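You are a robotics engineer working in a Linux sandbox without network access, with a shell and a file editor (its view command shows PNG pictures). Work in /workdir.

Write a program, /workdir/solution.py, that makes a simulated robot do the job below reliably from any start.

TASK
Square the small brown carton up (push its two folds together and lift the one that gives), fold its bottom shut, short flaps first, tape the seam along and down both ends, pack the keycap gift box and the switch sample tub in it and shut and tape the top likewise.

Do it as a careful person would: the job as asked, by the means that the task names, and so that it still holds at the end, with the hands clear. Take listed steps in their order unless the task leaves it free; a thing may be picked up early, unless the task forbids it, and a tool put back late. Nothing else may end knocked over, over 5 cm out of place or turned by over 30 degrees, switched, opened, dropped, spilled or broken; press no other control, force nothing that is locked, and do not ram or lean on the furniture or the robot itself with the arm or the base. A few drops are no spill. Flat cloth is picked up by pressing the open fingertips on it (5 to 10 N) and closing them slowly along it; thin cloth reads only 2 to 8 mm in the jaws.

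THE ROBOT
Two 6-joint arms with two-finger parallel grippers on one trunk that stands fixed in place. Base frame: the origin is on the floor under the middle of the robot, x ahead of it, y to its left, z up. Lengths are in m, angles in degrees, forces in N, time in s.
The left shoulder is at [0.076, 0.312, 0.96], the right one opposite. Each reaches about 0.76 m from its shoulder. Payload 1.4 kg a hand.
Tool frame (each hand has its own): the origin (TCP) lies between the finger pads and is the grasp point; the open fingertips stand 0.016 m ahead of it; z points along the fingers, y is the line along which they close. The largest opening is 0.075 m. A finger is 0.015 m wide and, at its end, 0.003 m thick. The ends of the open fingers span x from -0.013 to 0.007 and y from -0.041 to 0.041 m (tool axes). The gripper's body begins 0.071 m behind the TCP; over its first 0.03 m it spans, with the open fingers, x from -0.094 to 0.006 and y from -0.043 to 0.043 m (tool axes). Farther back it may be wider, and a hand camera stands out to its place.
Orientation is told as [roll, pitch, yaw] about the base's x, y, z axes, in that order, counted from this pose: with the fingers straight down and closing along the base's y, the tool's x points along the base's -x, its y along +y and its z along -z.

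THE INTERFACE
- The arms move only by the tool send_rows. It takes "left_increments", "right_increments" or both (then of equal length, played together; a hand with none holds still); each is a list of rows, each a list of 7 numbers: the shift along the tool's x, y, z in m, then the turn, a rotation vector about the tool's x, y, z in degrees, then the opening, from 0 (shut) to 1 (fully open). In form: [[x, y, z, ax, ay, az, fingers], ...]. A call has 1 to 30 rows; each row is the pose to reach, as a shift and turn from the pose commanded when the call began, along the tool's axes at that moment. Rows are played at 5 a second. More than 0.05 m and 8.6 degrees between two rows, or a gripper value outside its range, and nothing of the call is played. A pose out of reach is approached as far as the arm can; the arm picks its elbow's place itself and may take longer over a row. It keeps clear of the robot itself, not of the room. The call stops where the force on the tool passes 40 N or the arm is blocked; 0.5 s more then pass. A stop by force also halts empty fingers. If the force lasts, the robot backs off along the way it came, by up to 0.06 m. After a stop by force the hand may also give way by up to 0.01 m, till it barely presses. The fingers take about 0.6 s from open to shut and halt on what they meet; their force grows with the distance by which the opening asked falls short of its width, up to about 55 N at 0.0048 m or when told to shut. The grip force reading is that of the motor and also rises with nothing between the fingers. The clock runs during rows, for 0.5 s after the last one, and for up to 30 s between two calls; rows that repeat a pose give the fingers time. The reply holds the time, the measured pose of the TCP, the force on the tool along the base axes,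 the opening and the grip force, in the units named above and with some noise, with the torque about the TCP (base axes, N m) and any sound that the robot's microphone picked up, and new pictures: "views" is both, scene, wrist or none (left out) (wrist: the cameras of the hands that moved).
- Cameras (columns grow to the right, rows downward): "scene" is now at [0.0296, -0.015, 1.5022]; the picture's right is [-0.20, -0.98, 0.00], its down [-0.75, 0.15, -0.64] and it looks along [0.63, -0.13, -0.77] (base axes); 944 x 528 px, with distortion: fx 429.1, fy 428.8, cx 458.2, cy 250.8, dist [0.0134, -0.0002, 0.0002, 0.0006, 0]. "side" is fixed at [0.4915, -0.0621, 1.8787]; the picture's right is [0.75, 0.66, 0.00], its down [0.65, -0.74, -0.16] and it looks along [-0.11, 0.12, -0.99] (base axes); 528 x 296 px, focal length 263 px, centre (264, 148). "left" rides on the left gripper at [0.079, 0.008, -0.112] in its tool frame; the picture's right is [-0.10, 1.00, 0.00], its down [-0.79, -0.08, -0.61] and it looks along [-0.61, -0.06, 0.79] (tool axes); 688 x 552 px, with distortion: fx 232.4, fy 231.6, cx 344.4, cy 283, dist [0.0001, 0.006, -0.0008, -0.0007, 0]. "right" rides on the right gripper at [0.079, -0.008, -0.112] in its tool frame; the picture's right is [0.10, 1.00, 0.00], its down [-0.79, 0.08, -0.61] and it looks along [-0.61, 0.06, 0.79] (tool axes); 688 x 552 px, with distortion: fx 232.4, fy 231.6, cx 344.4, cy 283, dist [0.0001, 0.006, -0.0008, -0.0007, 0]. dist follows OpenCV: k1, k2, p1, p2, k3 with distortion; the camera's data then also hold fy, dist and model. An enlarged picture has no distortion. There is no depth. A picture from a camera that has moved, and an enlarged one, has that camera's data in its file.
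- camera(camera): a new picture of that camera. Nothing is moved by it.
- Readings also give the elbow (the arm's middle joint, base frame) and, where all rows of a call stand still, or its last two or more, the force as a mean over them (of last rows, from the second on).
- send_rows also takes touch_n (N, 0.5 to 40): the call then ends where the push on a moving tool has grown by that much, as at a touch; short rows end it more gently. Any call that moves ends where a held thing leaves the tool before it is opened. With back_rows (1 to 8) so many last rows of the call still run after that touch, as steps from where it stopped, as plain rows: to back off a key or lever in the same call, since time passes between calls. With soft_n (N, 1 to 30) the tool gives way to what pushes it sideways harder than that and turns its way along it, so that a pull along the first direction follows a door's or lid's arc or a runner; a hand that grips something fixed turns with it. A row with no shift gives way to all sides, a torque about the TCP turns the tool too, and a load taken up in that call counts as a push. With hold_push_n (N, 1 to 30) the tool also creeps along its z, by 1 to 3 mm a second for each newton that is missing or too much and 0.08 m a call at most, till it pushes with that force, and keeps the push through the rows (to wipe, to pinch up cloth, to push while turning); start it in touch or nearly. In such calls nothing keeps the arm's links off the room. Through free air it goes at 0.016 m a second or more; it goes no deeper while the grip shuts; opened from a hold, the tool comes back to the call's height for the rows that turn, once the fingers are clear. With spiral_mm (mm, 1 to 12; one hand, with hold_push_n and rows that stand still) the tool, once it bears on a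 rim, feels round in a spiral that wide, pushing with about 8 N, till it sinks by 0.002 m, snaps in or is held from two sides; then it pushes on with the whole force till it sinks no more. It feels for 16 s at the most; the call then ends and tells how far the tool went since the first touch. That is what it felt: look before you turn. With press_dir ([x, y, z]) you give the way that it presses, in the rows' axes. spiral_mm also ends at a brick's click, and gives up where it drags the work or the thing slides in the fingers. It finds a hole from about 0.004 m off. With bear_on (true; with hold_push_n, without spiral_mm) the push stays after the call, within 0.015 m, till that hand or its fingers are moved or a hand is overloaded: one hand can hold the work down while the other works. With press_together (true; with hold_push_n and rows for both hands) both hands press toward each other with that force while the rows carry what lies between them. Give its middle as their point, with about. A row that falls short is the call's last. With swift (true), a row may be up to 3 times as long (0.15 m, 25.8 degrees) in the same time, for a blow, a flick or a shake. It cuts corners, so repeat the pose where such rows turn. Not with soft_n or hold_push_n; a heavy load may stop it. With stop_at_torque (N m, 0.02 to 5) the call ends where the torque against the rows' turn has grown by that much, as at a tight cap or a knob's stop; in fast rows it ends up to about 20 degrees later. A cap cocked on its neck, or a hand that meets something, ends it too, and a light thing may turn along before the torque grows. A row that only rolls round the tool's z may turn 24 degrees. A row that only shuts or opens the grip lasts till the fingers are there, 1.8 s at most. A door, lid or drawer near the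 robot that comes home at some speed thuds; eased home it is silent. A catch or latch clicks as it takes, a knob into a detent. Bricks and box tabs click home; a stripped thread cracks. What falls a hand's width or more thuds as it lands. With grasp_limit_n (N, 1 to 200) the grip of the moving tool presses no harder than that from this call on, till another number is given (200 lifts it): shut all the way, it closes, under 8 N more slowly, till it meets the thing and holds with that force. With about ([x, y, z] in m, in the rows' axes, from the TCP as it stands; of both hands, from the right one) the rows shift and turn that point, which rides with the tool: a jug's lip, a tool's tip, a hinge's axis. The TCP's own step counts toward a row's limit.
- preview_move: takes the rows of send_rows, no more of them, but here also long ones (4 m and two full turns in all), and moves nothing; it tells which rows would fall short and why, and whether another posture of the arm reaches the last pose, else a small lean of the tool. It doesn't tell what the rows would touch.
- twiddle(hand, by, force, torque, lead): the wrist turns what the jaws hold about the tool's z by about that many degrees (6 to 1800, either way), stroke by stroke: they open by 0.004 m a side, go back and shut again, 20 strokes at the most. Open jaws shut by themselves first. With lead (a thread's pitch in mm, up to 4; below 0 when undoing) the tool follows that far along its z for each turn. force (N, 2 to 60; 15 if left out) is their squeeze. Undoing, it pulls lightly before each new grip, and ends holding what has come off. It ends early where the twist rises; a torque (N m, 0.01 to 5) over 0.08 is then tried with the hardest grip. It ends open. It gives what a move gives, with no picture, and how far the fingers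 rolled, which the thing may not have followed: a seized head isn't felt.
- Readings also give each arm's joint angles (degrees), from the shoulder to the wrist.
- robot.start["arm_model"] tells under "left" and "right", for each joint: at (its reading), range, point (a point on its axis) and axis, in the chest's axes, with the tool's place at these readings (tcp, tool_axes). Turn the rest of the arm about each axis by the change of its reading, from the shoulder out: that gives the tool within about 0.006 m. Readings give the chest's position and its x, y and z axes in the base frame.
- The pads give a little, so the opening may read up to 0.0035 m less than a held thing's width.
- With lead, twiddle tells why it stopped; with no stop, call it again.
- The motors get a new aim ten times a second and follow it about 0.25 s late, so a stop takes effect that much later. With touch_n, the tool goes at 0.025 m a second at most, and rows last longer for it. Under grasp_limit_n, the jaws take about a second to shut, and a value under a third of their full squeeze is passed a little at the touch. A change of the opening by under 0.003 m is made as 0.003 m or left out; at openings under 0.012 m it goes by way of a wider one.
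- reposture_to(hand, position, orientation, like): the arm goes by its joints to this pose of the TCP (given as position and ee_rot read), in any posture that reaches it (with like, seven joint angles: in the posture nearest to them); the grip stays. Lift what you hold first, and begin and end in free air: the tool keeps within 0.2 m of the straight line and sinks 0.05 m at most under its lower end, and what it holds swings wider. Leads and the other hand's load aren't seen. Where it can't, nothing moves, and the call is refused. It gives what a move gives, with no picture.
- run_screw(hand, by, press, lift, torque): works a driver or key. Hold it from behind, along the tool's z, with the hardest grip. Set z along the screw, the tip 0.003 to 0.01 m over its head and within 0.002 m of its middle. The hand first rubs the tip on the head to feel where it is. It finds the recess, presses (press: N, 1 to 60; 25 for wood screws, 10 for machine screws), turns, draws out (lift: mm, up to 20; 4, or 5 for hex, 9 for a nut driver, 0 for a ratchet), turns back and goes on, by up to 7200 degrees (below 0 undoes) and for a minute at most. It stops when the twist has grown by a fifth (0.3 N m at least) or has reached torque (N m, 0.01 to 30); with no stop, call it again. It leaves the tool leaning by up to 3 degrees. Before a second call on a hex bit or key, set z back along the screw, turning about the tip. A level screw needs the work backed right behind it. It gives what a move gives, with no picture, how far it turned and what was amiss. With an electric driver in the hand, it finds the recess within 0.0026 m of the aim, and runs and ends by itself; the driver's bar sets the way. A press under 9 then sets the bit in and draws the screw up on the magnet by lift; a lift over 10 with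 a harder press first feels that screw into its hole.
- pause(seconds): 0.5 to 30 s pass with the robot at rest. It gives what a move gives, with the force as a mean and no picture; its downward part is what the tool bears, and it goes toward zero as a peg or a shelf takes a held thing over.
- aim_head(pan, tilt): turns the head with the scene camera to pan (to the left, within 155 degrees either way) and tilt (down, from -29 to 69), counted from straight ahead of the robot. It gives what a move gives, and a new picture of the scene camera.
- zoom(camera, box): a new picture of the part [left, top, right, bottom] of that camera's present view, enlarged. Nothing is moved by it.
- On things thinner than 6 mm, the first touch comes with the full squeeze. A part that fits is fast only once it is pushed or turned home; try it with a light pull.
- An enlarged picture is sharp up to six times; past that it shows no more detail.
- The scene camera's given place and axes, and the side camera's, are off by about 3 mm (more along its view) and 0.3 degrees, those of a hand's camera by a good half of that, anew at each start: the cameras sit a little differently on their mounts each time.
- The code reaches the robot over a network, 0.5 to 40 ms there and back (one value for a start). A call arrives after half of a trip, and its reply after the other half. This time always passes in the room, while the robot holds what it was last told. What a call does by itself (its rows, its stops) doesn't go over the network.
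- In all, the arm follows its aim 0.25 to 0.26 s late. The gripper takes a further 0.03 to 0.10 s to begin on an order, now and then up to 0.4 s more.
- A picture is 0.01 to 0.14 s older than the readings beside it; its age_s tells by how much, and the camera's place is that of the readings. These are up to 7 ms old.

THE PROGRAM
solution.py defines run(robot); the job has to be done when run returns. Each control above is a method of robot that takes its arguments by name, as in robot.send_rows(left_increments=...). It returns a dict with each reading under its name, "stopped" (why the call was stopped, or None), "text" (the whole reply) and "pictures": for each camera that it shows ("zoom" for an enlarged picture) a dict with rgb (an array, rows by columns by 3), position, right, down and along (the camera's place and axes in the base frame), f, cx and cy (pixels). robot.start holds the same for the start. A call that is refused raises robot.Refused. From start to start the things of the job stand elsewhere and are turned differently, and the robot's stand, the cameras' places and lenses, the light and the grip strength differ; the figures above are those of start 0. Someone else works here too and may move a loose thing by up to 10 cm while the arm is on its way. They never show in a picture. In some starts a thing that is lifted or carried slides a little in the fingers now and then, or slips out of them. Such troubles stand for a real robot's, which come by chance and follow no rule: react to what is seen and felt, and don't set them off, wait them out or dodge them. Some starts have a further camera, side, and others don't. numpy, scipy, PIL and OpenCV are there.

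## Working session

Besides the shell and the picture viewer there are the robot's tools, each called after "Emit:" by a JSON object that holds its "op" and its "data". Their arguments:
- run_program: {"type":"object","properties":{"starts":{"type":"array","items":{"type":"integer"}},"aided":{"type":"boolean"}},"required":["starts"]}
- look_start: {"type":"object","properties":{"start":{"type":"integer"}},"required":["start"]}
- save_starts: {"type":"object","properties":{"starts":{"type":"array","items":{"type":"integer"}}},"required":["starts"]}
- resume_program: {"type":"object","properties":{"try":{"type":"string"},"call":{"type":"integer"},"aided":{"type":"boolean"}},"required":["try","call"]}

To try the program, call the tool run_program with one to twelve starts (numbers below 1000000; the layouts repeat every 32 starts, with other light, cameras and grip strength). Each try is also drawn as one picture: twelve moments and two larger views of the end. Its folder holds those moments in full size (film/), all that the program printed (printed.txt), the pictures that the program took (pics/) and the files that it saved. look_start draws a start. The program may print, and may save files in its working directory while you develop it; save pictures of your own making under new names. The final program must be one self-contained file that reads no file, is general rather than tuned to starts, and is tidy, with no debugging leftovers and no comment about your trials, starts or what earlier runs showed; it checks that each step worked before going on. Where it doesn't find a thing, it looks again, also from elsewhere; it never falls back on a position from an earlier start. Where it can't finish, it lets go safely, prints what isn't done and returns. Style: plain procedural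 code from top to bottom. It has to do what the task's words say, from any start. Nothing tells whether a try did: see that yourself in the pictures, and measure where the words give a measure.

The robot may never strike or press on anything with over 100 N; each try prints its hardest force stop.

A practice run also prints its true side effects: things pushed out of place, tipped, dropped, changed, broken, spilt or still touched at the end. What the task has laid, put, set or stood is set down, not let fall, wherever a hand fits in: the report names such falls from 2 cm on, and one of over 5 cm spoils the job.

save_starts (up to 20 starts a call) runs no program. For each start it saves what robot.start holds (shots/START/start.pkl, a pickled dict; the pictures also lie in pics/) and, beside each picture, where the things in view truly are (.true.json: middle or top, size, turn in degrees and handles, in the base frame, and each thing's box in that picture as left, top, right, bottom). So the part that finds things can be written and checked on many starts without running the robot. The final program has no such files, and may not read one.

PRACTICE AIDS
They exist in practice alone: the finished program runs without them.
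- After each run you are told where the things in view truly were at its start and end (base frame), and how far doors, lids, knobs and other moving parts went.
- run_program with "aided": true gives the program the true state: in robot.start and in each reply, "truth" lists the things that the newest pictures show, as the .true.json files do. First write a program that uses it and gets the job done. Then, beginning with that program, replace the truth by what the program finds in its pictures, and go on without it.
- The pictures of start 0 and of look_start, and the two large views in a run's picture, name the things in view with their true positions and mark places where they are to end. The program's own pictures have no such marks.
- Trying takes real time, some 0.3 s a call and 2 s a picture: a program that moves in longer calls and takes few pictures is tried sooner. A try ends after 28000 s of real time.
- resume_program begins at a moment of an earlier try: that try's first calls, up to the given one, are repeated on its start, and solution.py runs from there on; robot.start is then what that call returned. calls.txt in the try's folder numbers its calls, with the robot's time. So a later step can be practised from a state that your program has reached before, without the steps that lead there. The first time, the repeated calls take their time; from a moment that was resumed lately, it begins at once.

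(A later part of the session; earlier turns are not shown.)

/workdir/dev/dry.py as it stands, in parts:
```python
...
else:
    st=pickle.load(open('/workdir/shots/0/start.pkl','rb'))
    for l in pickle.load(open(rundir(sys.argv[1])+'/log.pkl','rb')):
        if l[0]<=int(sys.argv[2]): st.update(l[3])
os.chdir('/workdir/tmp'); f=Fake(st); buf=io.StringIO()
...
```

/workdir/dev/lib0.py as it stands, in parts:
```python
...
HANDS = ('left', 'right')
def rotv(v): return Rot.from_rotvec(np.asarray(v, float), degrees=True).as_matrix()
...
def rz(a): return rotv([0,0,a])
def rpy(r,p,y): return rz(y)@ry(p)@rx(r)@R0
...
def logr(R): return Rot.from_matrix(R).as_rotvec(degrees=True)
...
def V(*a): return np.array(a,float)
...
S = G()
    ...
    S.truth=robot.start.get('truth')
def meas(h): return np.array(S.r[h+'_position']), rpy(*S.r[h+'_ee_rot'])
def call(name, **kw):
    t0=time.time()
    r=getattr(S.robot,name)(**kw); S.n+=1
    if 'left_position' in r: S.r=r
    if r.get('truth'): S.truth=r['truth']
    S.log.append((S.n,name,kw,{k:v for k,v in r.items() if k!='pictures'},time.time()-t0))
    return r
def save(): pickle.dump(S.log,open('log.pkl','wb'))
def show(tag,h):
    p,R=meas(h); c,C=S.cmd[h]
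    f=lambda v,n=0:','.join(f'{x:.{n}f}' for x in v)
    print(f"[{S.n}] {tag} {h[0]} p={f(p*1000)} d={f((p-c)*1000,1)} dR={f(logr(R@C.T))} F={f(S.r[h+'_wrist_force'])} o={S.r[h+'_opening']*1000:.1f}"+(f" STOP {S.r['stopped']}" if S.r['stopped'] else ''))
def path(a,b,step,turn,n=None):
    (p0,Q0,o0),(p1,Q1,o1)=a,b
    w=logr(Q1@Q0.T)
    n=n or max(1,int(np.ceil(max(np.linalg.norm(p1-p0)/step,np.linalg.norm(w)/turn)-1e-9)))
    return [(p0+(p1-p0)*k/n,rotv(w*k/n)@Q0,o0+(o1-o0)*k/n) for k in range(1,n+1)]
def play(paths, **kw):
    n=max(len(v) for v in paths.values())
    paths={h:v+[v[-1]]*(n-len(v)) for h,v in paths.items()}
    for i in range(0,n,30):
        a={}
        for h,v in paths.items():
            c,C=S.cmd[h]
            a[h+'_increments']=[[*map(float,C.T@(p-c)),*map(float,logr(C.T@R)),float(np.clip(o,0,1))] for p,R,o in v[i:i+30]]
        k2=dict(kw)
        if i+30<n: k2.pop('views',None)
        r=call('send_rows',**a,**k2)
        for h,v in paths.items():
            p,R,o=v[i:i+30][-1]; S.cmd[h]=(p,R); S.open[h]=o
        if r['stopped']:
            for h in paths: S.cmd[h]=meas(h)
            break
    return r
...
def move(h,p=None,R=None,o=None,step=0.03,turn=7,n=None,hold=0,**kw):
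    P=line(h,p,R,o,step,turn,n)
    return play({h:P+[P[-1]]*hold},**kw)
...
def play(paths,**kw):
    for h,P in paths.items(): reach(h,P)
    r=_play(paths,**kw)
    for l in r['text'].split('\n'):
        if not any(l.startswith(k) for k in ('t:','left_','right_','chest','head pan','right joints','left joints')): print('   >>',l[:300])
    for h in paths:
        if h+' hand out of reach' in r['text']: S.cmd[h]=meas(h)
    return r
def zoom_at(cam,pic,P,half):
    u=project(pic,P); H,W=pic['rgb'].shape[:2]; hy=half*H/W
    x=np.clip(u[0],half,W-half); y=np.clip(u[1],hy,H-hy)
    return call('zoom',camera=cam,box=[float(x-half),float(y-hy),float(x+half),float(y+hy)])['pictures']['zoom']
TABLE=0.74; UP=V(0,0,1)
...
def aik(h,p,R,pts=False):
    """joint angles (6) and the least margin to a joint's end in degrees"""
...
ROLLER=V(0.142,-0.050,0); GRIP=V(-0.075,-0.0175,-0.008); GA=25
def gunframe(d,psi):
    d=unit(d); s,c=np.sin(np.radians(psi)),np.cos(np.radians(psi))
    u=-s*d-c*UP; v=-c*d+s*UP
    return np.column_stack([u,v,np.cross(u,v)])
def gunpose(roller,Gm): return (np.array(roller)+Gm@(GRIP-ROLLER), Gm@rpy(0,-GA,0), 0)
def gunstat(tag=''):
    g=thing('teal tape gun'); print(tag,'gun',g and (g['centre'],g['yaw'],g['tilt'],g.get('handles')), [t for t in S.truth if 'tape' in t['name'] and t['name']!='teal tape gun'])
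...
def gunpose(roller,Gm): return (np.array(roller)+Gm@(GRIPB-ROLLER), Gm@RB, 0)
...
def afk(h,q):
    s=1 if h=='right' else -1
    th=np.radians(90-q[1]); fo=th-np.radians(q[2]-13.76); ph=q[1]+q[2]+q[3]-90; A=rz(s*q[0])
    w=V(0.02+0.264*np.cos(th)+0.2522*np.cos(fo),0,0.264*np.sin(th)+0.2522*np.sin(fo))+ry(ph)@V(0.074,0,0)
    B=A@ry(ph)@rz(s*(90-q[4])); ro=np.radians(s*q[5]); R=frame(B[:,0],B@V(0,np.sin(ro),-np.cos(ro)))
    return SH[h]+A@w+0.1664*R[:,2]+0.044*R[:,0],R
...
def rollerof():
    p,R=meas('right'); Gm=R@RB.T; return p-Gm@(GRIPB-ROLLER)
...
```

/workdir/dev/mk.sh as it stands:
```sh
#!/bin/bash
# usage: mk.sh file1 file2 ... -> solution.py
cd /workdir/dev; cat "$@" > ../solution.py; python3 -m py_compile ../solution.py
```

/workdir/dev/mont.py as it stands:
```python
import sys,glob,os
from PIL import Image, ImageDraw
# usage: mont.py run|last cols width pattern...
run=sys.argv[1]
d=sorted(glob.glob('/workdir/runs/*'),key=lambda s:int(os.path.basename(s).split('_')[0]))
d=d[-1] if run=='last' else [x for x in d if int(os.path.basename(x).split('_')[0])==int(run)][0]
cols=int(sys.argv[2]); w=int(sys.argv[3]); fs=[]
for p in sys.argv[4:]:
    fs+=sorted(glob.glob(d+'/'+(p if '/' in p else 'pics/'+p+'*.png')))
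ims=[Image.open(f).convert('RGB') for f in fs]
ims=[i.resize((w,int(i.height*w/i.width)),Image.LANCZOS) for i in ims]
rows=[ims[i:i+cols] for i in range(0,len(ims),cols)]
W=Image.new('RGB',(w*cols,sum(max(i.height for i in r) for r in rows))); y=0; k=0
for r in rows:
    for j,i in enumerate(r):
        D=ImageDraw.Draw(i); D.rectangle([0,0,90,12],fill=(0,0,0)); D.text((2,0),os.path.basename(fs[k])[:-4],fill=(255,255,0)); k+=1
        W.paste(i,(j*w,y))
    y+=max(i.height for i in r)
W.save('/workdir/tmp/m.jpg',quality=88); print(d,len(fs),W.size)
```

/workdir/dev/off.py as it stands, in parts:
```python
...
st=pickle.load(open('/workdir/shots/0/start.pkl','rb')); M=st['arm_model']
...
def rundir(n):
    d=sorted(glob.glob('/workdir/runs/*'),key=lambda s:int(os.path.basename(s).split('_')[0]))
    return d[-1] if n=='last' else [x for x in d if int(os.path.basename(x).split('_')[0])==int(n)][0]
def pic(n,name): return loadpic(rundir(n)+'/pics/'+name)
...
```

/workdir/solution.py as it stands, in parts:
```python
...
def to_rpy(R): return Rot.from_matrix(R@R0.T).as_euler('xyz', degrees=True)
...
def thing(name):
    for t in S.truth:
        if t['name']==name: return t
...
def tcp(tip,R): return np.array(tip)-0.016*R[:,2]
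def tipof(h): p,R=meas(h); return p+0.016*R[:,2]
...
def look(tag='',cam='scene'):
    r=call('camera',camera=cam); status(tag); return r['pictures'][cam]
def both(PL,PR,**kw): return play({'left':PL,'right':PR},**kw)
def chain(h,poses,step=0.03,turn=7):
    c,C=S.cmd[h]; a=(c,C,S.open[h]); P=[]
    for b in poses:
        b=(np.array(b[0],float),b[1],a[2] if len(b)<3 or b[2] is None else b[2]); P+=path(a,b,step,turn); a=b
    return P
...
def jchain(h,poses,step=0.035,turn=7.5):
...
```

View /workdir/tmp/m.jpg

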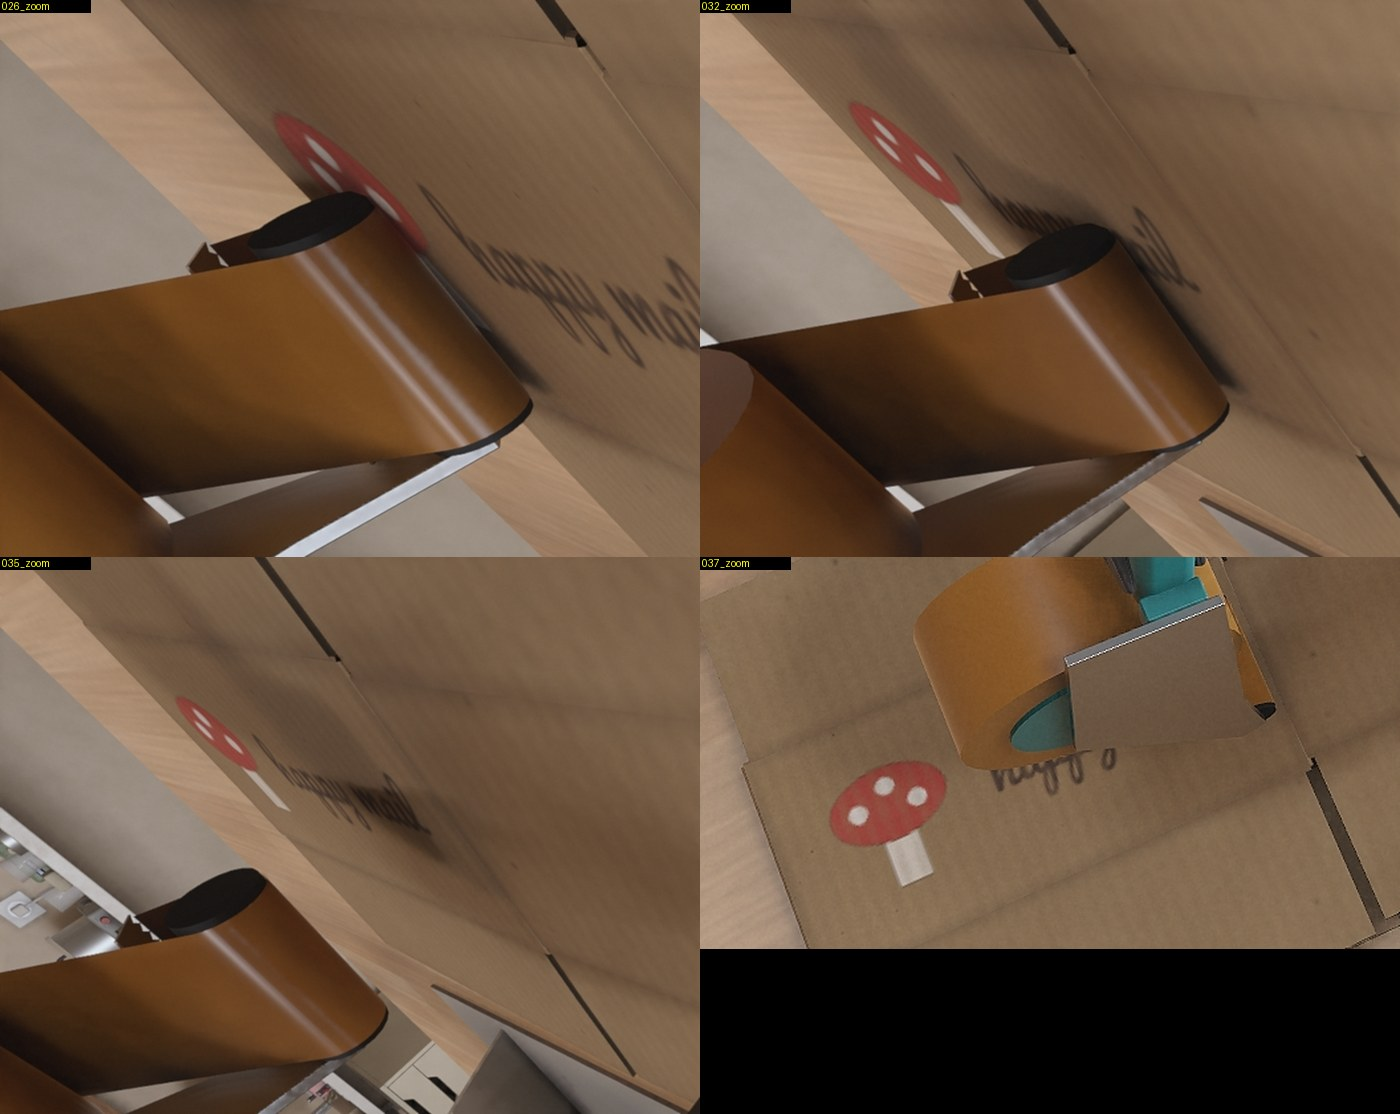

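```bash
cd /workdir/dev; cat > s2.py <<'E'
from off import *
def jac(h,q):
    p0,R0_=afk(h,q); J=np.zeros((6,6))
    for i in range(6):
        d=np.zeros(6); d[i]=0.01; p,R=afk(h,q+d); J[:3,i]=(p-p0)/np.radians(0.01); J[3:,i]=logr(R@R0_.T)/0.01
    return J
rows=[]
for run,prev in ((15,None),(18,(15,12)),(16,(15,12)),(7,None),(8,None),(11,None),(9,None)):
    L=pickle.load(open(rundir(run)+'/log.pkl','rb'))
    s=int(rundir(run).split('start')[-1]); st=pickle.load(open(f'/workdir/shots/{s}/start.pkl','rb'))
    if prev: L=[l for l in pickle.load(open(rundir(prev[0])+'/log.pkl','rb')) if l[0]<=prev[1]]+L
    cmd={h:(np.array(st[h+'_position']),rpy(*st[h+'_ee_rot'])) for h in HANDS}
    for n,name,kw,r,dt in L:
        if name!='send_rows': continue
        if r['stopped'] or 'out of reach' in r['text']: break
        for h in HANDS:
            w=kw.get(h+'_increments')
            if w: p,R=cmd[h]; cmd[h]=(p+R@w[-1][:3],R@rotv(w[-1][3:6]))
            else: continue
            qc=aik(h,*cmd[h])[0]; qm=aik(h,np.array(r[h+'_position']),rpy(*r[h+'_ee_rot']))[0]
            tau=jac(h,qm).T@np.r_[r[h+'_wrist_force'],r[h+'_torque']]
            rows.append((run,n,qm-qc,tau))
            if run in (18,) and h=='right': print(run,n,h[0],(qm-qc).round(2),tau.round(2))
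D=np.array([r[2] for r in rows]); T=np.array([r[3] for r in rows])
for i in range(6):
    k=np.polyfit(D[:,i],T[:,i],1); print(i,k,np.std(T[:,i]-np.polyval(k,D[:,i])),D[:,i].std())
import matplotlib; matplotlib.use('Agg'); import matplotlib.pyplot as plt
f,a=plt.subplots(2,3,figsize=(13,7))
for i in range(6): a.flat[i].scatter(D[:,i],T[:,i],c=[r[0] for r in rows],s=12); a.flat[i].grid()
plt.tight_layout(); plt.savefig('/workdir/tmp/m.jpg',dpi=80)
E
python3 s2.py
```

```text
18 1 r [-0.04 -0.16  0.14 -0.07 -0.06 -0.03] [-0.21 -0.48 -0.32 -0.06  0.1  -0.01]
18 2 r [ 0.01 -0.13  0.25 -0.23 -0.01 -0.16] [ 0.01 -2.03 -1.98 -0.75  0.   -0.12]
18 3 r [-0.03 -0.31  0.12 -0.39 -0.26  0.55] [ 0.02 -0.09  0.92  1.03 -0.16  0.21]
18 4 r [-0.07 -0.36  0.12 -0.43 -0.26  0.54] [ 0.37  0.06  0.28  0.25 -0.15  0.04]
18 5 r [ 0.02  0.15  0.16 -0.29 -0.    0.2 ] [-0.18  0.8   0.84  0.44  0.1   0.06]
18 6 r [-0.11  0.1  -0.01  0.11 -0.19 -0.27] [ 0.58  0.69  1.47  1.12  0.07 -0.24]
18 8 r [-0.11 -0.22  0.25  0.09 -0.19 -0.33] [-0.02 -0.68 -0.3   0.06 -0.18  0.  ]
18 9 r [-0.09 -0.16  0.16  0.05 -0.2  -0.1 ] [ 0.16 -0.62 -0.25  0.11 -0.05  0.04]
18 10 r [ 0.25  0.59 -0.12 -0.5   2.2  -0.04] [-0.21  2.23  1.15 -0.16  0.75 -0.03]
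18 11 r [-0.3   0.25  0.16  1.75 -0.66 -0.16] [ 0.07  1.06 -0.11 -0.62 -0.05  0.1 ]
18 12 r [-0.44  0.14  0.14  3.02 -1.65  0.75] [ 0.1   1.04  0.56  0.05 -0.4   0.18]
18 2 r [-0.24  0.02 -0.08  3.91 -1.11  0.87] [ 0.3   0.54  1.08  0.5  -0.17  0.17]
18 3 r [-0.07 -0.01 -0.06  3.94 -1.04  0.9 ] [-0.05  0.66  0.98  0.45 -0.09  0.14]
18 4 r [-0.16  0.13 -0.19  2.03 -0.89  0.7 ] [-0.13  0.09  0.49  0.27  0.05  0.03]
18 5 r [ 0.01 -0.27 -0.15  1.   -0.52  0.71] [-0.1  -0.39 -0.45 -0.16  0.02  0.07]
18 7 r [-0.02 -0.49  0.16  0.76 -0.17  0.18] [-0.59  0.14  0.69  0.28  0.28  0.03]
18 8 r [-0.13  0.07  0.01  0.2  -0.08  0.08] [-0.53  0.53  1.27  0.57  0.23 -0.01]
18 9 r [ 0.13 -0.14  0.11  0.44 -0.17  0.35] [-0.5   0.39  0.58  0.24  0.11  0.03]
18 10 r [-0.02 -0.31  0.32  0.41 -0.42  0.26] [-0.5   0.42  1.01  0.38  0.17  0.06]
18 12 r [-0.04 -0.18  0.35  2.03 -1.62  0.63] [-0.57  1.56  1.92  0.68 -0.12  0.09]
0 [4.851  0.0535] 0.8044040357604025 0.33842157621692165
1 [3.6087 0.0484] 1.0130773455182869 0.2768172756119152
2 [0.6489 0.0717] 1.1651404206092757 0.2525208356101976
3 [0.1464 0.0883] 0.5190014174810251 1.4987263642760513
4 [0.2275 0.0789] 0.19749777235280178 2.4716720214953125
5 [ 0.1774 -0.003 ] 0.08064382983978163 0.9334471415247735Traceback (most recent call last):
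  File "/workdir/dev/s2.py", line 27, in <module>
    import matplotlib; matplotlib.use('Agg'); import matplotlib.pyplot as plt
    ^^^^^^^^^^^^^^^^^
ModuleNotFoundError: No module named 'matplotlib'
```

```bash
cd /workdir/dev; cat >> lib0.py <<'E'
KJ=V(4.5,4,4,0.18,0.19,0.18)
def jac(h,q):
    p0,Q0=afk(h,q); J=np.zeros((6,6))
    for i in range(6):
        d=np.zeros(6); d[i]=0.01; p,R=afk(h,q+d); J[:3,i]=(p-p0)/np.radians(0.01); J[3:,i]=logr(R@Q0.T)/0.01
    return J
def loaded(h,p,R,forces):
    """pose to command so that the hand stands at p,R while exerting forces [(F,point)]"""
    q=aik(h,p,R)[0]; W=np.zeros(6)
    for F,at in forces: W+=np.r_[F,np.cross(at-p,F)]
    return afk(h,q+jac(h,q).T@W/KJ)
GUNW=3.6; GUNC=V(0.035,-0.003,0)
def gunload(roller,Gm,F=V(0,0,0)):
    p,R,_=gunpose(roller,Gm); return (*loaded('right',p,R,[(GUNW*UP,roller+Gm@(GUNC-ROLLER)),(np.array(F,float),roller)]),0)
def gat(tag,roller,Gm):
    p,R=meas('right'); r=rollerof(); f=lambda v,n=0:','.join(f'{x:.{n}f}' for x in v)
    print(f"[{S.n}] {tag} roller={f(r*1000)} d={f((r-roller)*1000,1)} dR={f(logr(R@(Gm@RB).T),1)} F={f(S.r['right_wrist_force'])} o={S.r['right_opening']*1000:.1f}"+(f" STOP {S.r['stopped']}" if S.r['stopped'] else ''))
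_init=init
def init(robot):
    _init(robot)
    if 'RESUME' in globals(): S.cmd={h:(np.array(RESUME[h][0]),rotv(RESUME[h][1])) for h in HANDS}; S.open={h:RESUME[h][2] for h in HANDS}
E
cat > res.py <<'E'
"""res.py RUN CALL: append the commanded state at that call to solution.py (follows resumed runs back)"""
import sys
from off import *
def fulllog(run):
    d=rundir(run); L=pickle.load(open(d+'/log.pkl','rb')); src=open(d+'/solution.py').read()
    import re; m=re.search(r'^#FROM (\d+) (\d+)',src,re.M)
    if m: L=fulllog(m.group(1))[:int(m.group(2))]+L
    return L
def state(run,call):
    s=int(rundir(run).split('start')[-1]); st=pickle.load(open(f'/workdir/shots/{s%32}/start.pkl','rb'))
    cmd={h:[np.array(st[h+'_position']),rpy(*st[h+'_ee_rot']),1] for h in HANDS}
    for n,name,kw,r,dt in fulllog(run)[:call]:
        st.update(r)
        if name!='send_rows': continue
        for h in HANDS:
            w=kw.get(h+'_increments')
            if not w: continue
            p,R,o=cmd[h]; cmd[h]=[p+R@w[-1][:3],R@rotv(w[-1][3:6]),w[-1][6]]
            if r['stopped'] or h+' hand out of reach' in r['text']: cmd[h][:2]=np.array(r[h+'_position']),rpy(*r[h+'_ee_rot'])
    return st,cmd
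if __name__=='__main__':
    st,cmd=state(sys.argv[1],int(sys.argv[2]))
    open('/workdir/solution.py','a').write(f"\n#FROM {sys.argv[1]} {sys.argv[2]}\nRESUME={ {h:(c[0].tolist(),logr(c[1]).tolist(),c[2]) for h,c in cmd.items()} }\n")
E
python3 - <<'E'
s=open('dry.py').read()
s=s.replace("""    st=pickle.load(open('/workdir/shots/0/start.pkl','rb'))
    for l in pickle.load(open(rundir(sys.argv[1])+'/log.pkl','rb')):
        if l[0]<=int(sys.argv[2]): st.update(l[3])""","""    from res import state
    st,cmd=state(sys.argv[1],int(sys.argv[2]))""")
open('dry.py','w').write(s)
E
cat > go.sh <<'E'
#!/bin/bash
# go.sh eN.py START | go.sh eN.py RUN CALL
cd /workdir/dev; ./mk.sh lib0.py $1; [ -n "$3" ] && python3 res.py $2 $3; python3 dry.py $2 $3
E
chmod +x go.sh
cat > e6.py <<'E'
def run(robot):
    init(robot)
    try:
        cc=V(0.408,-0.038,TABLE); Y=rz(-5); ex=Y@V(0,-1,0); ez=Y@V(1,0,0)
        r0=cc+0.22*ex+V(0,0,0.0122+0.012); Gu=gunframe(-ex,10)
        s=call('camera',camera='left')['pictures']['left']
        move('right',*gunload(r0+0.01*UP,Gu),step=0.005,hold=2); gat('hover',r0+0.01*UP,Gu)
        for f in (2,6,10):
            move('right',*gunload(r0,Gu,-f*UP),step=0.004,hold=2); gat(f'f {f}',r0,Gu)
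        zoom_at('left',s,r0,58)
        for x in (0.01,0.05,0.12,0.21):
            r1=r0-x*ex-x*0.018*UP
            r=move('right',*gunload(r1,Gu,-10*UP),step=0.005); gat(f's {x}',r1,Gu)
        zoom_at('left',s,r0-0.15*ex,200)
        r1=r0+0.05*UP-0.20*ex
        r=move('right',*gunload(r1,Gu),step=0.005); gat('air',r1,Gu); gunstat()
        zoom_at('left',s,r0-0.15*ex,200)
        s=call('camera',camera='side')['pictures']['side']; zoom_at('side',s,r0-0.08*ex,50)
    finally:
        save()
E
./go.sh e6.py 15 12
```

```text
dry ok 15 calls 24 s; margins {'left': 99, 'right': 17}
```

Emit:
{"op": "resume_program", "data": {"try": "015_start3", "call": 12}}

```text
start 3: the program crashed; ended at 60 s after 12 calls; force stops 0; side effects: parcel carton left is still touched; parcel gun is still touched; picture: runs/019_start3/film.png
truly, at the start (base frame, m): small brown carton middle [0.407, -0.033, 0.742], turned -95.0 degrees; keycap gift box middle [0.382, 0.204, 0.758], turned -169.0 degrees; small brown carton inside top [0.363, -0.029, 0.818], turned -95.0 degrees; switch sample tub middle [0.513, 0.301, 0.761], turned 41.0 degrees; folded green t-shirt middle [0.386, 0.564, 0.77], turned -89.0 degrees; folded green t-shirt middle [0.383, 0.555, 0.75], turned -91.0 degrees; teal tape gun middle [0.473, -0.458, 0.769], turned -2.0 degrees; small brown carton right bottom flap middle [0.306, -0.21, 0.744], turned to -0.0 degrees (shut 90.0, open 0.0); small brown carton right wall middle [0.391, -0.218, 0.744], turned to 2.0 degrees (shut 90.0, open 0.0); small brown carton back bottom flap middle [0.306, -0.175, 0.751], turned to 0.0 degrees (shut 90.0, open 0.0); small brown carton back wall middle [0.394, -0.183, 0.751], turned to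 178.0 degrees (shut 90.0, open 0.0); small brown carton back top flap middle [0.483, -0.19, 0.751], turned to 0.0 degrees (shut 90.0, open 0.0)
truly, at the end (base frame, m): small brown carton middle [0.408, -0.039, 0.742], turned -95.0 degrees; keycap gift box middle [0.382, 0.204, 0.758], turned -169.0 degrees; small brown carton inside top [0.364, -0.035, 0.818], turned -95.0 degrees; switch sample tub middle [0.513, 0.301, 0.761], turned 41.0 degrees; small brown carton left wall middle [0.412, -0.004, 0.748], turned to 2.0 degrees (shut 90.0, open 0.0); teal tape gun middle [0.402, -0.079, 0.963], turned -90.0 degrees; small brown carton left bottom flap middle [0.327, 0.004, 0.748], turned to 0.0 degrees (shut 90.0, open 0.0); small brown carton left top flap middle [0.496, -0.012, 0.748], turned to 0.0 degrees (shut 90.0, open 0.0); small brown carton front bottom flap middle [0.32, -0.031, 0.742], turned to 0.0 degrees (shut 90.0, open 0.0); small brown carton front top flap middle [0.497, -0.047, 0.742], turned to 0.0 degrees (shut 90.0, open 0.0); small brown carton back wall middle [0.395, -0.188, 0.751], turned to 178.0 degrees (shut 90.0, open 0.0); small brown carton back bottom flap middle [0.306, -0.18, 0.751], turned to 0.0 degrees (shut 90.0, open 0.0); small brown carton back top flap middle [0.483, -0.196, 0.751], turned to 0.0 degrees (shut 90.0, open 0.0); macro pad leaflet middle [0.671, -0.15, 0.873], turned 90.0 degrees; pad keycap middle [0.808, 0.053, 0.746], turned 93.0 degrees; pad keycap middle [0.808, 0.101, 0.746], turned 87.0 degrees
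truly, parts that move: small brown carton right bottom flap turns from 90 (shut) to 0 (open) degrees: -0 at the start, -0 to -0 on the way, -0 at the end; small brown carton right wall turns from 90 (shut) to 0 (open) degrees: 2 at the start, 2 to 2 on the way, 2 at the end; small brown carton back bottom flap turns from 90 (shut) to 0 (open) degrees: 0 at the start, 0 to 0 on the way, 0 at the end; small brown carton back wall turns from 90 (shut) to 0 (open) degrees: 178 at the start, 178 to 178 on the way, 178 at the end; small brown carton back top flap turns from 90 (shut) to 0 (open) degrees: 0 at the start, 0 to 0 on the way, 0 at the end; small brown carton left wall turns from 90 (shut) to 0 (open) degrees: 2 at the start, 2 to 2 on the way, 2 at the end; small brown carton left bottom flap turns from 90 (shut) to 0 (open) degrees: 0 at the start, 0 to 0 on the way, 0 at the end; small brown carton left top flap turns from 90 (shut) to 0 (open) degrees: 0 at the start, 0 to 0 on the way, 0 at the end
[2] hover roller=390,-257,777 d=1.6,0.6,2.6 dR=0.2,-0.3,-0.2 F=-2,1,-2 o=21.9
[3] f 2 roller=387,-256,764 d=-1.8,1.1,-0.4 dR=0.2,0.4,0.0 F=-0,-1,0 o=21.9
[4] f 6 roller=387,-257,763 d=-2.1,0.3,-1.6 dR=0.1,0.4,0.0 F=-0,-0,5 o=21.9
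[5] f 10 roller=384,-257,761 d=-4.7,0.5,-2.9 dR=0.1,0.7,-0.0 F=0,0,10 o=21.9
[7] s 0.01 roller=385,-254,761 d=-5.1,-7.0,-2.7 dR=-1.1,0.8,-0.5 F=-0,-2,8 o=21.9
[8] s 0.05 roller=388,-224,761 d=-5.4,-16.6,-1.8 dR=-2.8,0.9,-0.6 F=0,-2,10 o=21.9
[9] s 0.12 roller=395,-159,762 d=-3.9,-21.2,-0.0 dR=-3.6,0.5,-0.9 F=0,0,10 o=21.9
[10] s 0.21 roller=402,-84,762 d=-5.2,-35.6,2.0 dR=-6.2,0.8,-0.9 F=0,-3,10 o=21.9
[12] air roller=406,-56,817 d=0.2,2.1,2.5 dR=0.5,-0.0,0.2 F=2,4,-3 o=21.9
Traceback (most recent call last):
  File "solution.py", line 244, in run
    r=move('right',*gunload(r1,Gu),step=0.005); gat('air',r1,Gu); gunstat()
                                                                  ~~~~~~~^^
  File "solution.py", line 183, in gunstat
    g=thing('teal tape gun'); print(tag,'gun',g and (g['centre'],g['yaw'],g['tilt'],g.get('handles')), [t for t in S.truth if 'tape' in t['name'] and t['name']!='teal tape gun'])
  File "solution.py", line 90, in thing
    for t in S.truth:
             ^^^^^^^
TypeError: 'NoneType' object is not iterable
```

```bash
cd /workdir/dev; python3 mont.py last 2 700 '*zoom'
```

```text
/workdir/runs/019_start3 2 (1400, 557)
```

View /workdir/tmp/m.jpg

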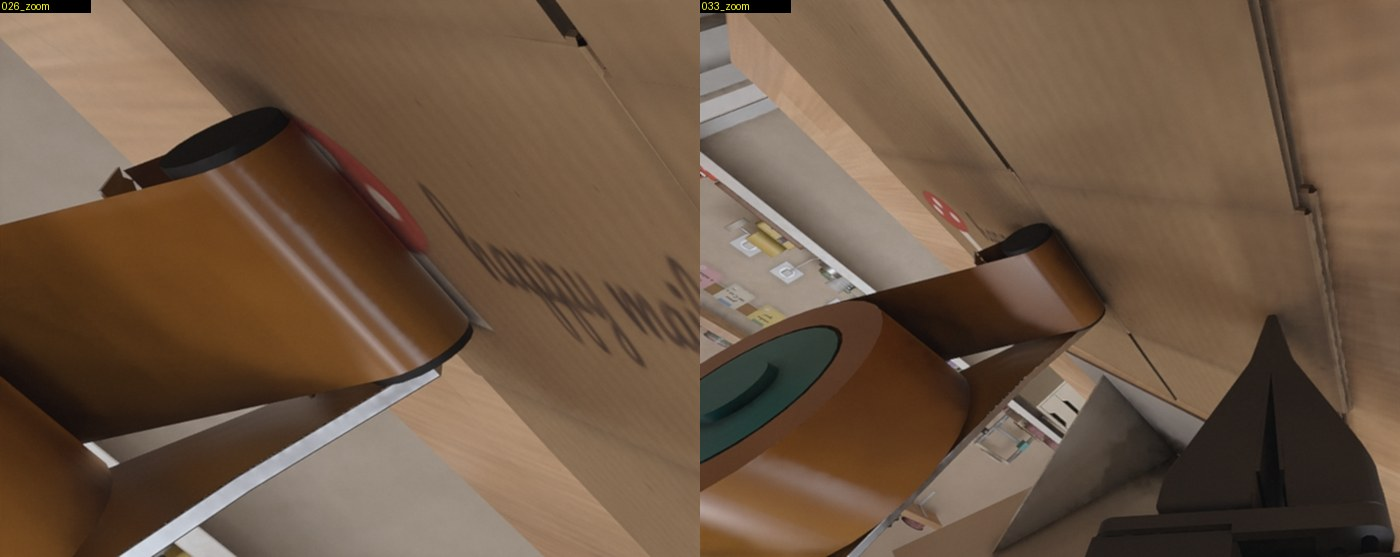

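View /workdir/runs/019_start3/film/11_60s.png

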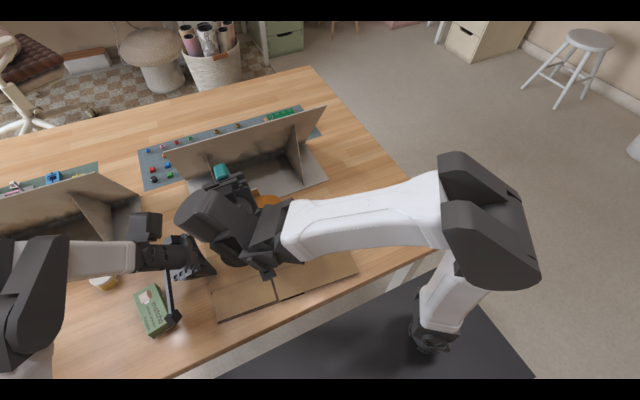

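```bash
cd /workdir/dev
cat > e7.py <<'E'
def tipload(h,tip,R,F=(0,0,0),o=0):
    return (*loaded(h,tcp(tip,R),R,[(np.array(F,float),np.array(tip))]),o)
def tshow(tag,A,ex):
    s=f'[{S.n}] {tag}'
    for h in HANDS:
        t=tipof(h)-A; s+=f" {h[0]}: s={t@ex*1000:.1f} z={t[2]*1000:.1f} rpy={to_rpy(meas(h)[1]).round()} F={np.array(S.r[h+'_wrist_force'])@ex:.0f},{S.r[h+'_wrist_force'][2]:.0f}"
    print(s)
def run(robot):
    init(robot)
    try:
        t=thing('small brown carton'); cc=np.array(t['centre']); cc[2]=TABLE; Y=rz(t['yaw']+90); ex=Y@V(0,-1,0); ez=Y@V(1,0,0)
        A=cc-0.11*ex; RL=Y@rpy(-40,0,0); RR=Y@rpy(0,-8,0)
        l=A-0.012*ex; r=A+0.385*ex
        both(jchain('left',[tipload('left',l+0.10*UP,RL)])+[],jchain('right',[tipload('right',r+0.10*UP,RR)]))
        both(chain('left',[tipload('left',l+0.02*UP,RL)]),chain('right',[tipload('right',r+0.02*UP,RR)]))
        both(chain('left',[tipload('left',l+0.002*UP,RL,-3*UP)],0.004),chain('right',[tipload('right',r+0.003*UP,RR)],0.004)); tshow('down',A,ex)
        l=A-0.001*ex; r=A+0.374*ex
        for f in (0,5,12):
            both(chain('left',[tipload('left',l+0.002*UP,RL,f*ex-3*UP)],0.003),chain('right',[tipload('right',r+0.003*UP,RR,-f*ex)],0.003)); tshow(f'f{f}',A,ex)
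        look('pushed')
        for z in (0.008,0.016,0.03):
            both(chain('left',[tipload('left',l+0.002*UP,RL,f*ex-3*UP)],0.003),chain('right',[tipload('right',r+z*UP,RR,-f*ex+UP)],0.003)); tshow(f'z{z}',A,ex); look()
    finally:
        save()
E
./go.sh e7.py 8; ./go.sh e7.py 3; ./go.sh e7.py 0
```

```text
dry ok 13 calls 16 s; margins {'left': 10, 'right': 9}
dry ok 13 calls 15 s; margins {'left': 9, 'right': 17}
UNREACH left 16 17 [0.5028 0.0844 0.8427] [-40.   0. -15.] [14. 80. 16. 86. 50. -2.]

    with contextlib.redirect_stdout(buf): runpy.run_path('/workdir/solution.py')['run'](f)
  File "/workdir/solution.py", line 242, in run
  File "/workdir/solution.py", line 143, in both
  File "/workdir/solution.py", line 122, in play
  File "/workdir/solution.py", line 173, in reach
 RuntimeError('unreachable')
```

Emit:
{"op": "run_program", "data": {"starts": [8,3], "aided": true}}

```text
start 8: the program ran to its end; ended at 17 s after 13 calls; force stops 0; side effects: parcel carton is still touched; parcel carton back is still touched; picture: runs/020_start8/film.png
truly, at the start (base frame, m): small brown carton middle [0.505, -0.125, 0.742], turned -90.0 degrees; keycap gift box middle [0.595, 0.153, 0.758], turned 46.0 degrees; small brown carton inside top [0.46, -0.125, 0.818], turned -90.0 degrees; switch sample tub middle [0.469, 0.149, 0.761], turned -117.0 degrees; folded green t-shirt middle [0.486, 0.464, 0.77], turned -89.0 degrees; folded green t-shirt middle [0.483, 0.455, 0.75], turned -91.0 degrees; small brown carton right bottom flap middle [0.42, -0.31, 0.744], turned to -0.0 degrees (shut 90.0, open 0.0); small brown carton back bottom flap middle [0.416, -0.275, 0.751], turned to 0.0 degrees (shut 90.0, open 0.0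); teal tape gun middle [0.544, -0.541, 0.769], turned 10.0 degrees; small brown carton back wall middle [0.505, -0.275, 0.751], turned to 178.0 degrees (shut 90.0, open 0.0)
truly, at the end (base frame, m): small brown carton middle [0.506, -0.117, 0.75], turned -91.0 degrees; keycap gift box middle [0.595, 0.153, 0.758], turned 46.0 degrees; small brown carton inside top [0.462, -0.111, 0.827], turned -91.0 degrees; switch sample tub middle [0.469, 0.149, 0.761], turned -117.0 degrees; small brown carton right wall middle [0.502, -0.302, 0.765], turned to 2.0 degrees (shut 90.0, open 0.0); small brown carton left wall middle [0.506, -0.082, 0.754], turned to 2.0 degrees (shut 90.0, open 0.0); small brown carton right bottom flap middle [0.417, -0.3, 0.766], turned to -0.0 degrees (shut 90.0, open 0.0); small brown carton back wall middle [0.503, -0.266, 0.769], turned to 178.0 degrees (shut 90.0, open 0.0); small brown carton left bottom flap middle [0.421, -0.08, 0.755], turned to 0.0 degrees (shut 90.0, open 0.0); small brown carton left top flap middle [0.591, -0.083, 0.753], turned to 0.0 degrees (shut 90.0, open 0.0); small brown carton back bottom flap middle [0.414, -0.264, 0.77], turned to 0.0 degrees (shut 90.0, open 0.0); small brown carton back top flap middle [0.592, -0.268, 0.769], turned to 0.0 degrees (shut 90.0, open 0.0); small brown carton front bottom flap middle [0.417, -0.115, 0.75], turned to -0.0 degrees (shut 90.0, open 0.0); small brown carton front top flap middle [0.594, -0.119, 0.749], turned to 0.0 degrees (shut 90.0, open 0.0); teal tape gun middle [0.544, -0.541, 0.769], turned 10.0 degrees; macro pad leaflet middle [0.771, -0.25, 0.873], turned 90.0 degrees
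truly, parts that move: small brown carton right bottom flap turns from 90 (shut) to 0 (open) degrees: -0 at the start, -0 to -0 on the way, -0 at the end; small brown carton back bottom flap turns from 90 (shut) to 0 (open) degrees: 0 at the start, 0 to 0 on the way, 0 at the end; small brown carton back wall turns from 90 (shut) to 0 (open) degrees: 178 at the start, 178 to 178 on the way, 178 at the end; small brown carton left wall turns from 90 (shut) to 0 (open) degrees: 2 at the start, 2 to 2 on the way, 2 at the end; small brown carton left bottom flap turns from 90 (shut) to 0 (open) degrees: 0 at the start, 0 to 0 on the way, 0 at the end; small brown carton left top flap turns from 90 (shut) to 0 (open) degrees: 0 at the start, 0 to 0 on the way, 0 at the end; small brown carton back top flap turns from 90 (shut) to 0 (open) degrees: 0 at the start, 0 to 0 on the way, 0 at the end; small brown carton front bottom flap turns from 90 (shut) to 0 (open) degrees: 0 at the start, 0 to 0 on the way, -0 at the end
[3] down l: s=-13.4 z=5.0 rpy=[-40.   1.   0.] F=-2,7 r: s=384.9 z=3.4 rpy=[-0. -8.  0.] F=0,0
[4] f0 l: s=-10.5 z=4.5 rpy=[-39.   2.   0.] F=-11,13 r: s=373.6 z=1.4 rpy=[ 0. -8.  0.] F=1,-1
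[5] f5 l: s=-4.0 z=6.0 rpy=[-40.   1.   0.] F=-10,10 r: s=362.4 z=2.1 rpy=[ 3. -8. -0.] F=3,-1
[6] f12 l: s=-0.9 z=7.3 rpy=[-41.   1.  -0.] F=-18,8 r: s=359.7 z=2.2 rpy=[ 3. -7.  0.] F=11,-0
[7] pushed C=506,-117,742 y-91 t0 Kw=178.0 Lw=2.0
[8] z0.008 l: s=-0.9 z=7.3 rpy=[-41.   1.  -0.] F=-18,9 r: s=359.3 z=6.9 rpy=[ 3. -7.  0.] F=11,-1
[9]  C=506,-117,743 y-91 t1 Kw=178.0 Lw=2.0
[10] z0.016 l: s=-0.9 z=7.3 rpy=[-41.   1.  -0.] F=-19,9 r: s=359.4 z=14.5 rpy=[ 3. -7.  0.] F=11,-1
[11]  C=506,-117,746 y-91 t2 Kw=178.0 Lw=2.0
[12] z0.03 l: s=-0.9 z=7.3 rpy=[-41.   1.  -0.] F=-18,8 r: s=358.2 z=28.9 rpy=[ 3. -7.  1.] F=10,-1
[13]  C=506,-117,750 y-91 t4 Kw=178.0 Lw=2.0

start 3: the program ran to its end; ended at 15 s after 13 calls; force stops 0; side effects: parcel carton is still touched; parcel carton back is still touched; picture: runs/020_start3/film.png
truly, at the start (base frame, m): small brown carton middle [0.407, -0.033, 0.742], turned -95.0 degrees; keycap gift box middle [0.382, 0.204, 0.758], turned -169.0 degrees; small brown carton inside top [0.363, -0.029, 0.818], turned -95.0 degrees; switch sample tub middle [0.513, 0.301, 0.761], turned 41.0 degrees; folded green t-shirt middle [0.386, 0.564, 0.77], turned -89.0 degrees; folded green t-shirt middle [0.383, 0.555, 0.75], turned -91.0 degrees; teal tape gun middle [0.473, -0.458, 0.769], turned -2.0 degrees; small brown carton right bottom flap middle [0.306, -0.21, 0.744], turned to -0.0 degrees (shut 90.0, open 0.0); small brown carton right wall middle [0.391, -0.218, 0.744], turned to 2.0 degrees (shut 90.0, open 0.0); small brown carton back bottom flap middle [0.306, -0.175, 0.751], turned to 0.0 degrees (shut 90.0, open 0.0); small brown carton back wall middle [0.394, -0.183, 0.751], turned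 to 178.0 degrees (shut 90.0, open 0.0); small brown carton back top flap middle [0.483, -0.19, 0.751], turned to 0.0 degrees (shut 90.0, open 0.0)
truly, at the end (base frame, m): small brown carton middle [0.41, -0.029, 0.75], turned -95.0 degrees; keycap gift box middle [0.382, 0.204, 0.758], turned -169.0 degrees; small brown carton inside top [0.366, -0.019, 0.826], turned -95.0 degrees; switch sample tub middle [0.513, 0.301, 0.761], turned 41.0 degrees; small brown carton right wall middle [0.393, -0.213, 0.766], turned to 2.0 degrees (shut 90.0, open 0.0); small brown carton left wall middle [0.413, 0.006, 0.754], turned to 2.0 degrees (shut 90.0, open 0.0); small brown carton back wall middle [0.396, -0.177, 0.77], turned to 178.0 degrees (shut 90.0, open 0.0); small brown carton right bottom flap middle [0.308, -0.205, 0.766], turned to -0.0 degrees (shut 90.0, open 0.0); small brown carton left bottom flap middle [0.329, 0.014, 0.754], turned to 0.0 degrees (shut 90.0, open 0.0); small brown carton left top flap middle [0.498, -0.002, 0.754], turned to 0.0 degrees (shut 90.0, open 0.0); small brown carton back bottom flap middle [0.307, -0.169, 0.77], turned to 0.0 degrees (shut 90.0, open 0.0); small brown carton back top flap middle [0.484, -0.186, 0.77], turned to 0.0 degrees (shut 90.0, open 0.0); small brown carton front bottom flap middle [0.321, -0.021, 0.75], turned to 0.0 degrees (shut 90.0, open 0.0); small brown carton front top flap middle [0.498, -0.037, 0.75], turned to 0.0 degrees (shut 90.0, open 0.0); teal tape gun middle [0.473, -0.458, 0.769], turned -2.0 degrees; macro pad leaflet middle [0.671, -0.15, 0.873], turned 90.0 degrees
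truly, parts that move: small brown carton right bottom flap turns from 90 (shut) to 0 (open) degrees: -0 at the start, -0 to -0 on the way, -0 at the end; small brown carton right wall turns from 90 (shut) to 0 (open) degrees: 2 at the start, 2 to 2 on the way, 2 at the end; small brown carton back bottom flap turns from 90 (shut) to 0 (open) degrees: 0 at the start, 0 to 0 on the way, 0 at the end; small brown carton back wall turns from 90 (shut) to 0 (open) degrees: 178 at the start, 178 to 178 on the way, 178 at the end; small brown carton back top flap turns from 90 (shut) to 0 (open) degrees: 0 at the start, 0 to 0 on the way, 0 at the end; small brown carton left wall turns from 90 (shut) to 0 (open) degrees: 2 at the start, 2 to 2 on the way, 2 at the end; small brown carton left bottom flap turns from 90 (shut) to 0 (open) degrees: 0 at the start, 0 to 0 on the way, 0 at the end; small brown carton left top flap turns from 90 (shut) to 0 (open) degrees: 0 at the start, 0 to 0 on the way, 0 at the end
[3] down l: s=-14.4 z=0.0 rpy=[-39.  -0.  -5.] F=-1,5 r: s=384.8 z=3.4 rpy=[-0. -8. -5.] F=1,1
[4] f0 l: s=-8.1 z=0.2 rpy=[-38.  -0.  -5.] F=-7,7 r: s=374.0 z=3.2 rpy=[ 0. -8. -5.] F=1,0
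[5] f5 l: s=0.6 z=0.5 rpy=[-40.  -0.  -5.] F=-5,4 r: s=367.0 z=3.7 rpy=[ 2. -8. -5.] F=3,-1
[6] f12 l: s=2.5 z=1.6 rpy=[-41.  -1.  -6.] F=-11,0 r: s=364.5 z=4.2 rpy=[ 2. -8. -5.] F=12,0
[7] pushed C=410,-29,742 y-95 t0 Kw=178.0 Lw=2.0 Rw=2.0
[8] z0.008 l: s=2.5 z=1.6 rpy=[-41.  -1.  -6.] F=-11,1 r: s=364.4 z=8.3 rpy=[ 3. -8. -5.] F=10,-2
[9]  C=409,-29,743 y-95 t1 Kw=178.0 Lw=2.0 Rw=2.0
[10] z0.016 l: s=2.5 z=1.6 rpy=[-41.  -1.  -6.] F=-11,1 r: s=364.1 z=16.7 rpy=[ 3. -8. -5.] F=10,-2
[11]  C=410,-29,746 y-95 t2 Kw=178.0 Lw=2.0 Rw=2.0
[12] z0.03 l: s=2.5 z=1.6 rpy=[-41.  -1.  -6.] F=-11,2 r: s=362.9 z=31.1 rpy=[ 3. -8. -5.] F=10,-1
[13]  C=410,-29,750 y-95 t4 Kw=178.0 Lw=2.0 Rw=2.0
```

```bash
cd /workdir/dev; python3 - <<'E'
s=open('off.py').read()
s=s.replace("""    return d[-1] if n=='last' else [x for x in d if int(os.path.basename(x).split('_')[0])==int(n)][0]""","""    if n=='last': return d[-1]
    n=str(n).split('_'); return [x for x in d if int(os.path.basename(x).split('_')[0])==int(n[0]) and (len(n)==1 or x.endswith('start'+n[1]))][0]""")
open('off.py','w').write(s)
s=open('res.py').read().replace("r'^#FROM (\\d+) (\\d+)'","r'^#FROM (\\S+) (\\d+)'"); open('res.py','w').write(s)
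s=open('mont.py').read().replace("""d=d[-1] if run=='last' else [x for x in d if int(os.path.basename(x).split('_')[0])==int(run)][0]""","""n=run.split('_'); d=d[-1] if run=='last' else [x for x in d if int(os.path.basename(x).split('_')[0])==int(n[0]) and (len(n)==1 or x.endswith('start'+n[1]))][0]"""); open('mont.py','w').write(s)
E
sed -n '1,7p' e7.py >> lib0.py; sed -i '1,7d' e7.py
cat > e8.py <<'E'
def run(robot):
    init(robot)
    try:
        for h in HANDS:
            s=call('camera',camera=h)['pictures'][h]; zoom_at(h,s,tipof(h),45)
    finally:
        save()
E
./go.sh e8.py 20_3 12
```

```text
dry ok 4 calls 0 s; margins {'left': 99, 'right': 99}
```

Emit:
{"op": "resume_program", "data": {"try": "020_start3", "call": 12, "aided": true}}

```text
start 3: the program ran to its end; ended at 15 s after 4 calls; force stops 0; side effects: parcel carton is still touched; parcel carton back is still touched; picture: runs/021_start3/film.png
truly, at the start (base frame, m): small brown carton middle [0.407, -0.033, 0.742], turned -95.0 degrees; keycap gift box middle [0.382, 0.204, 0.758], turned -169.0 degrees; small brown carton inside top [0.363, -0.029, 0.818], turned -95.0 degrees; switch sample tub middle [0.513, 0.301, 0.761], turned 41.0 degrees; folded green t-shirt middle [0.386, 0.564, 0.77], turned -89.0 degrees; folded green t-shirt middle [0.383, 0.555, 0.75], turned -91.0 degrees; teal tape gun middle [0.473, -0.458, 0.769], turned -2.0 degrees; small brown carton right bottom flap middle [0.306, -0.21, 0.744], turned to -0.0 degrees (shut 90.0, open 0.0); small brown carton right wall middle [0.391, -0.218, 0.744], turned to 2.0 degrees (shut 90.0, open 0.0); small brown carton back bottom flap middle [0.306, -0.175, 0.751], turned to 0.0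 degrees (shut 90.0, open 0.0); small brown carton back wall middle [0.394, -0.183, 0.751], turned to 178.0 degrees (shut 90.0, open 0.0); small brown carton back top flap middle [0.483, -0.19, 0.751], turned to 0.0 degrees (shut 90.0, open 0.0)
truly, at the end (base frame, m): small brown carton middle [0.41, -0.029, 0.75], turned -95.0 degrees; keycap gift box middle [0.382, 0.204, 0.758], turned -169.0 degrees; small brown carton inside top [0.366, -0.019, 0.826], turned -95.0 degrees; switch sample tub middle [0.513, 0.301, 0.761], turned 41.0 degrees; small brown carton right wall middle [0.393, -0.213, 0.766], turned to 2.0 degrees (shut 90.0, open 0.0); small brown carton left wall middle [0.413, 0.006, 0.754], turned to 2.0 degrees (shut 90.0, open 0.0); small brown carton back wall middle [0.396, -0.177, 0.77], turned to 178.0 degrees (shut 90.0, open 0.0); small brown carton right bottom flap middle [0.308, -0.205, 0.766], turned to -0.0 degrees (shut 90.0, open 0.0); small brown carton left bottom flap middle [0.329, 0.014, 0.754], turned to 0.0 degrees (shut 90.0, open 0.0); small brown carton left top flap middle [0.498, -0.002, 0.754], turned to 0.0 degrees (shut 90.0, open 0.0); small brown carton back bottom flap middle [0.307, -0.169, 0.77], turned to 0.0 degrees (shut 90.0, open 0.0); small brown carton back top flap middle [0.484, -0.186, 0.77], turned to 0.0 degrees (shut 90.0, open 0.0); small brown carton front bottom flap middle [0.321, -0.021, 0.75], turned to 0.0 degrees (shut 90.0, open 0.0); small brown carton front top flap middle [0.498, -0.037, 0.75], turned to 0.0 degrees (shut 90.0, open 0.0); teal tape gun middle [0.473, -0.458, 0.769], turned -2.0 degrees; macro pad leaflet middle [0.671, -0.15, 0.873], turned 90.0 degrees
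truly, parts that move: small brown carton right bottom flap turns from 90 (shut) to 0 (open) degrees: -0 at the start, -0 to -0 on the way, -0 at the end; small brown carton right wall turns from 90 (shut) to 0 (open) degrees: 2 at the start, 2 to 2 on the way, 2 at the end; small brown carton back bottom flap turns from 90 (shut) to 0 (open) degrees: 0 at the start, 0 to 0 on the way, 0 at the end; small brown carton back wall turns from 90 (shut) to 0 (open) degrees: 178 at the start, 178 to 178 on the way, 178 at the end; small brown carton back top flap turns from 90 (shut) to 0 (open) degrees: 0 at the start, 0 to 0 on the way, 0 at the end; small brown carton left wall turns from 90 (shut) to 0 (open) degrees: 2 at the start, 2 to 2 on the way, 2 at the end; small brown carton left bottom flap turns from 90 (shut) to 0 (open) degrees: 0 at the start, 0 to 0 on the way, 0 at the end; small brown carton left top flap turns from 90 (shut) to 0 (open) degrees: 0 at the start, 0 to 0 on the way, 0 at the end
```

```bash
cd /workdir/dev; python3 mont.py last 2 700 '*zoom' '01*left' '01*right'
```

```text
/workdir/runs/021_start3 4 (1400, 1118)
```

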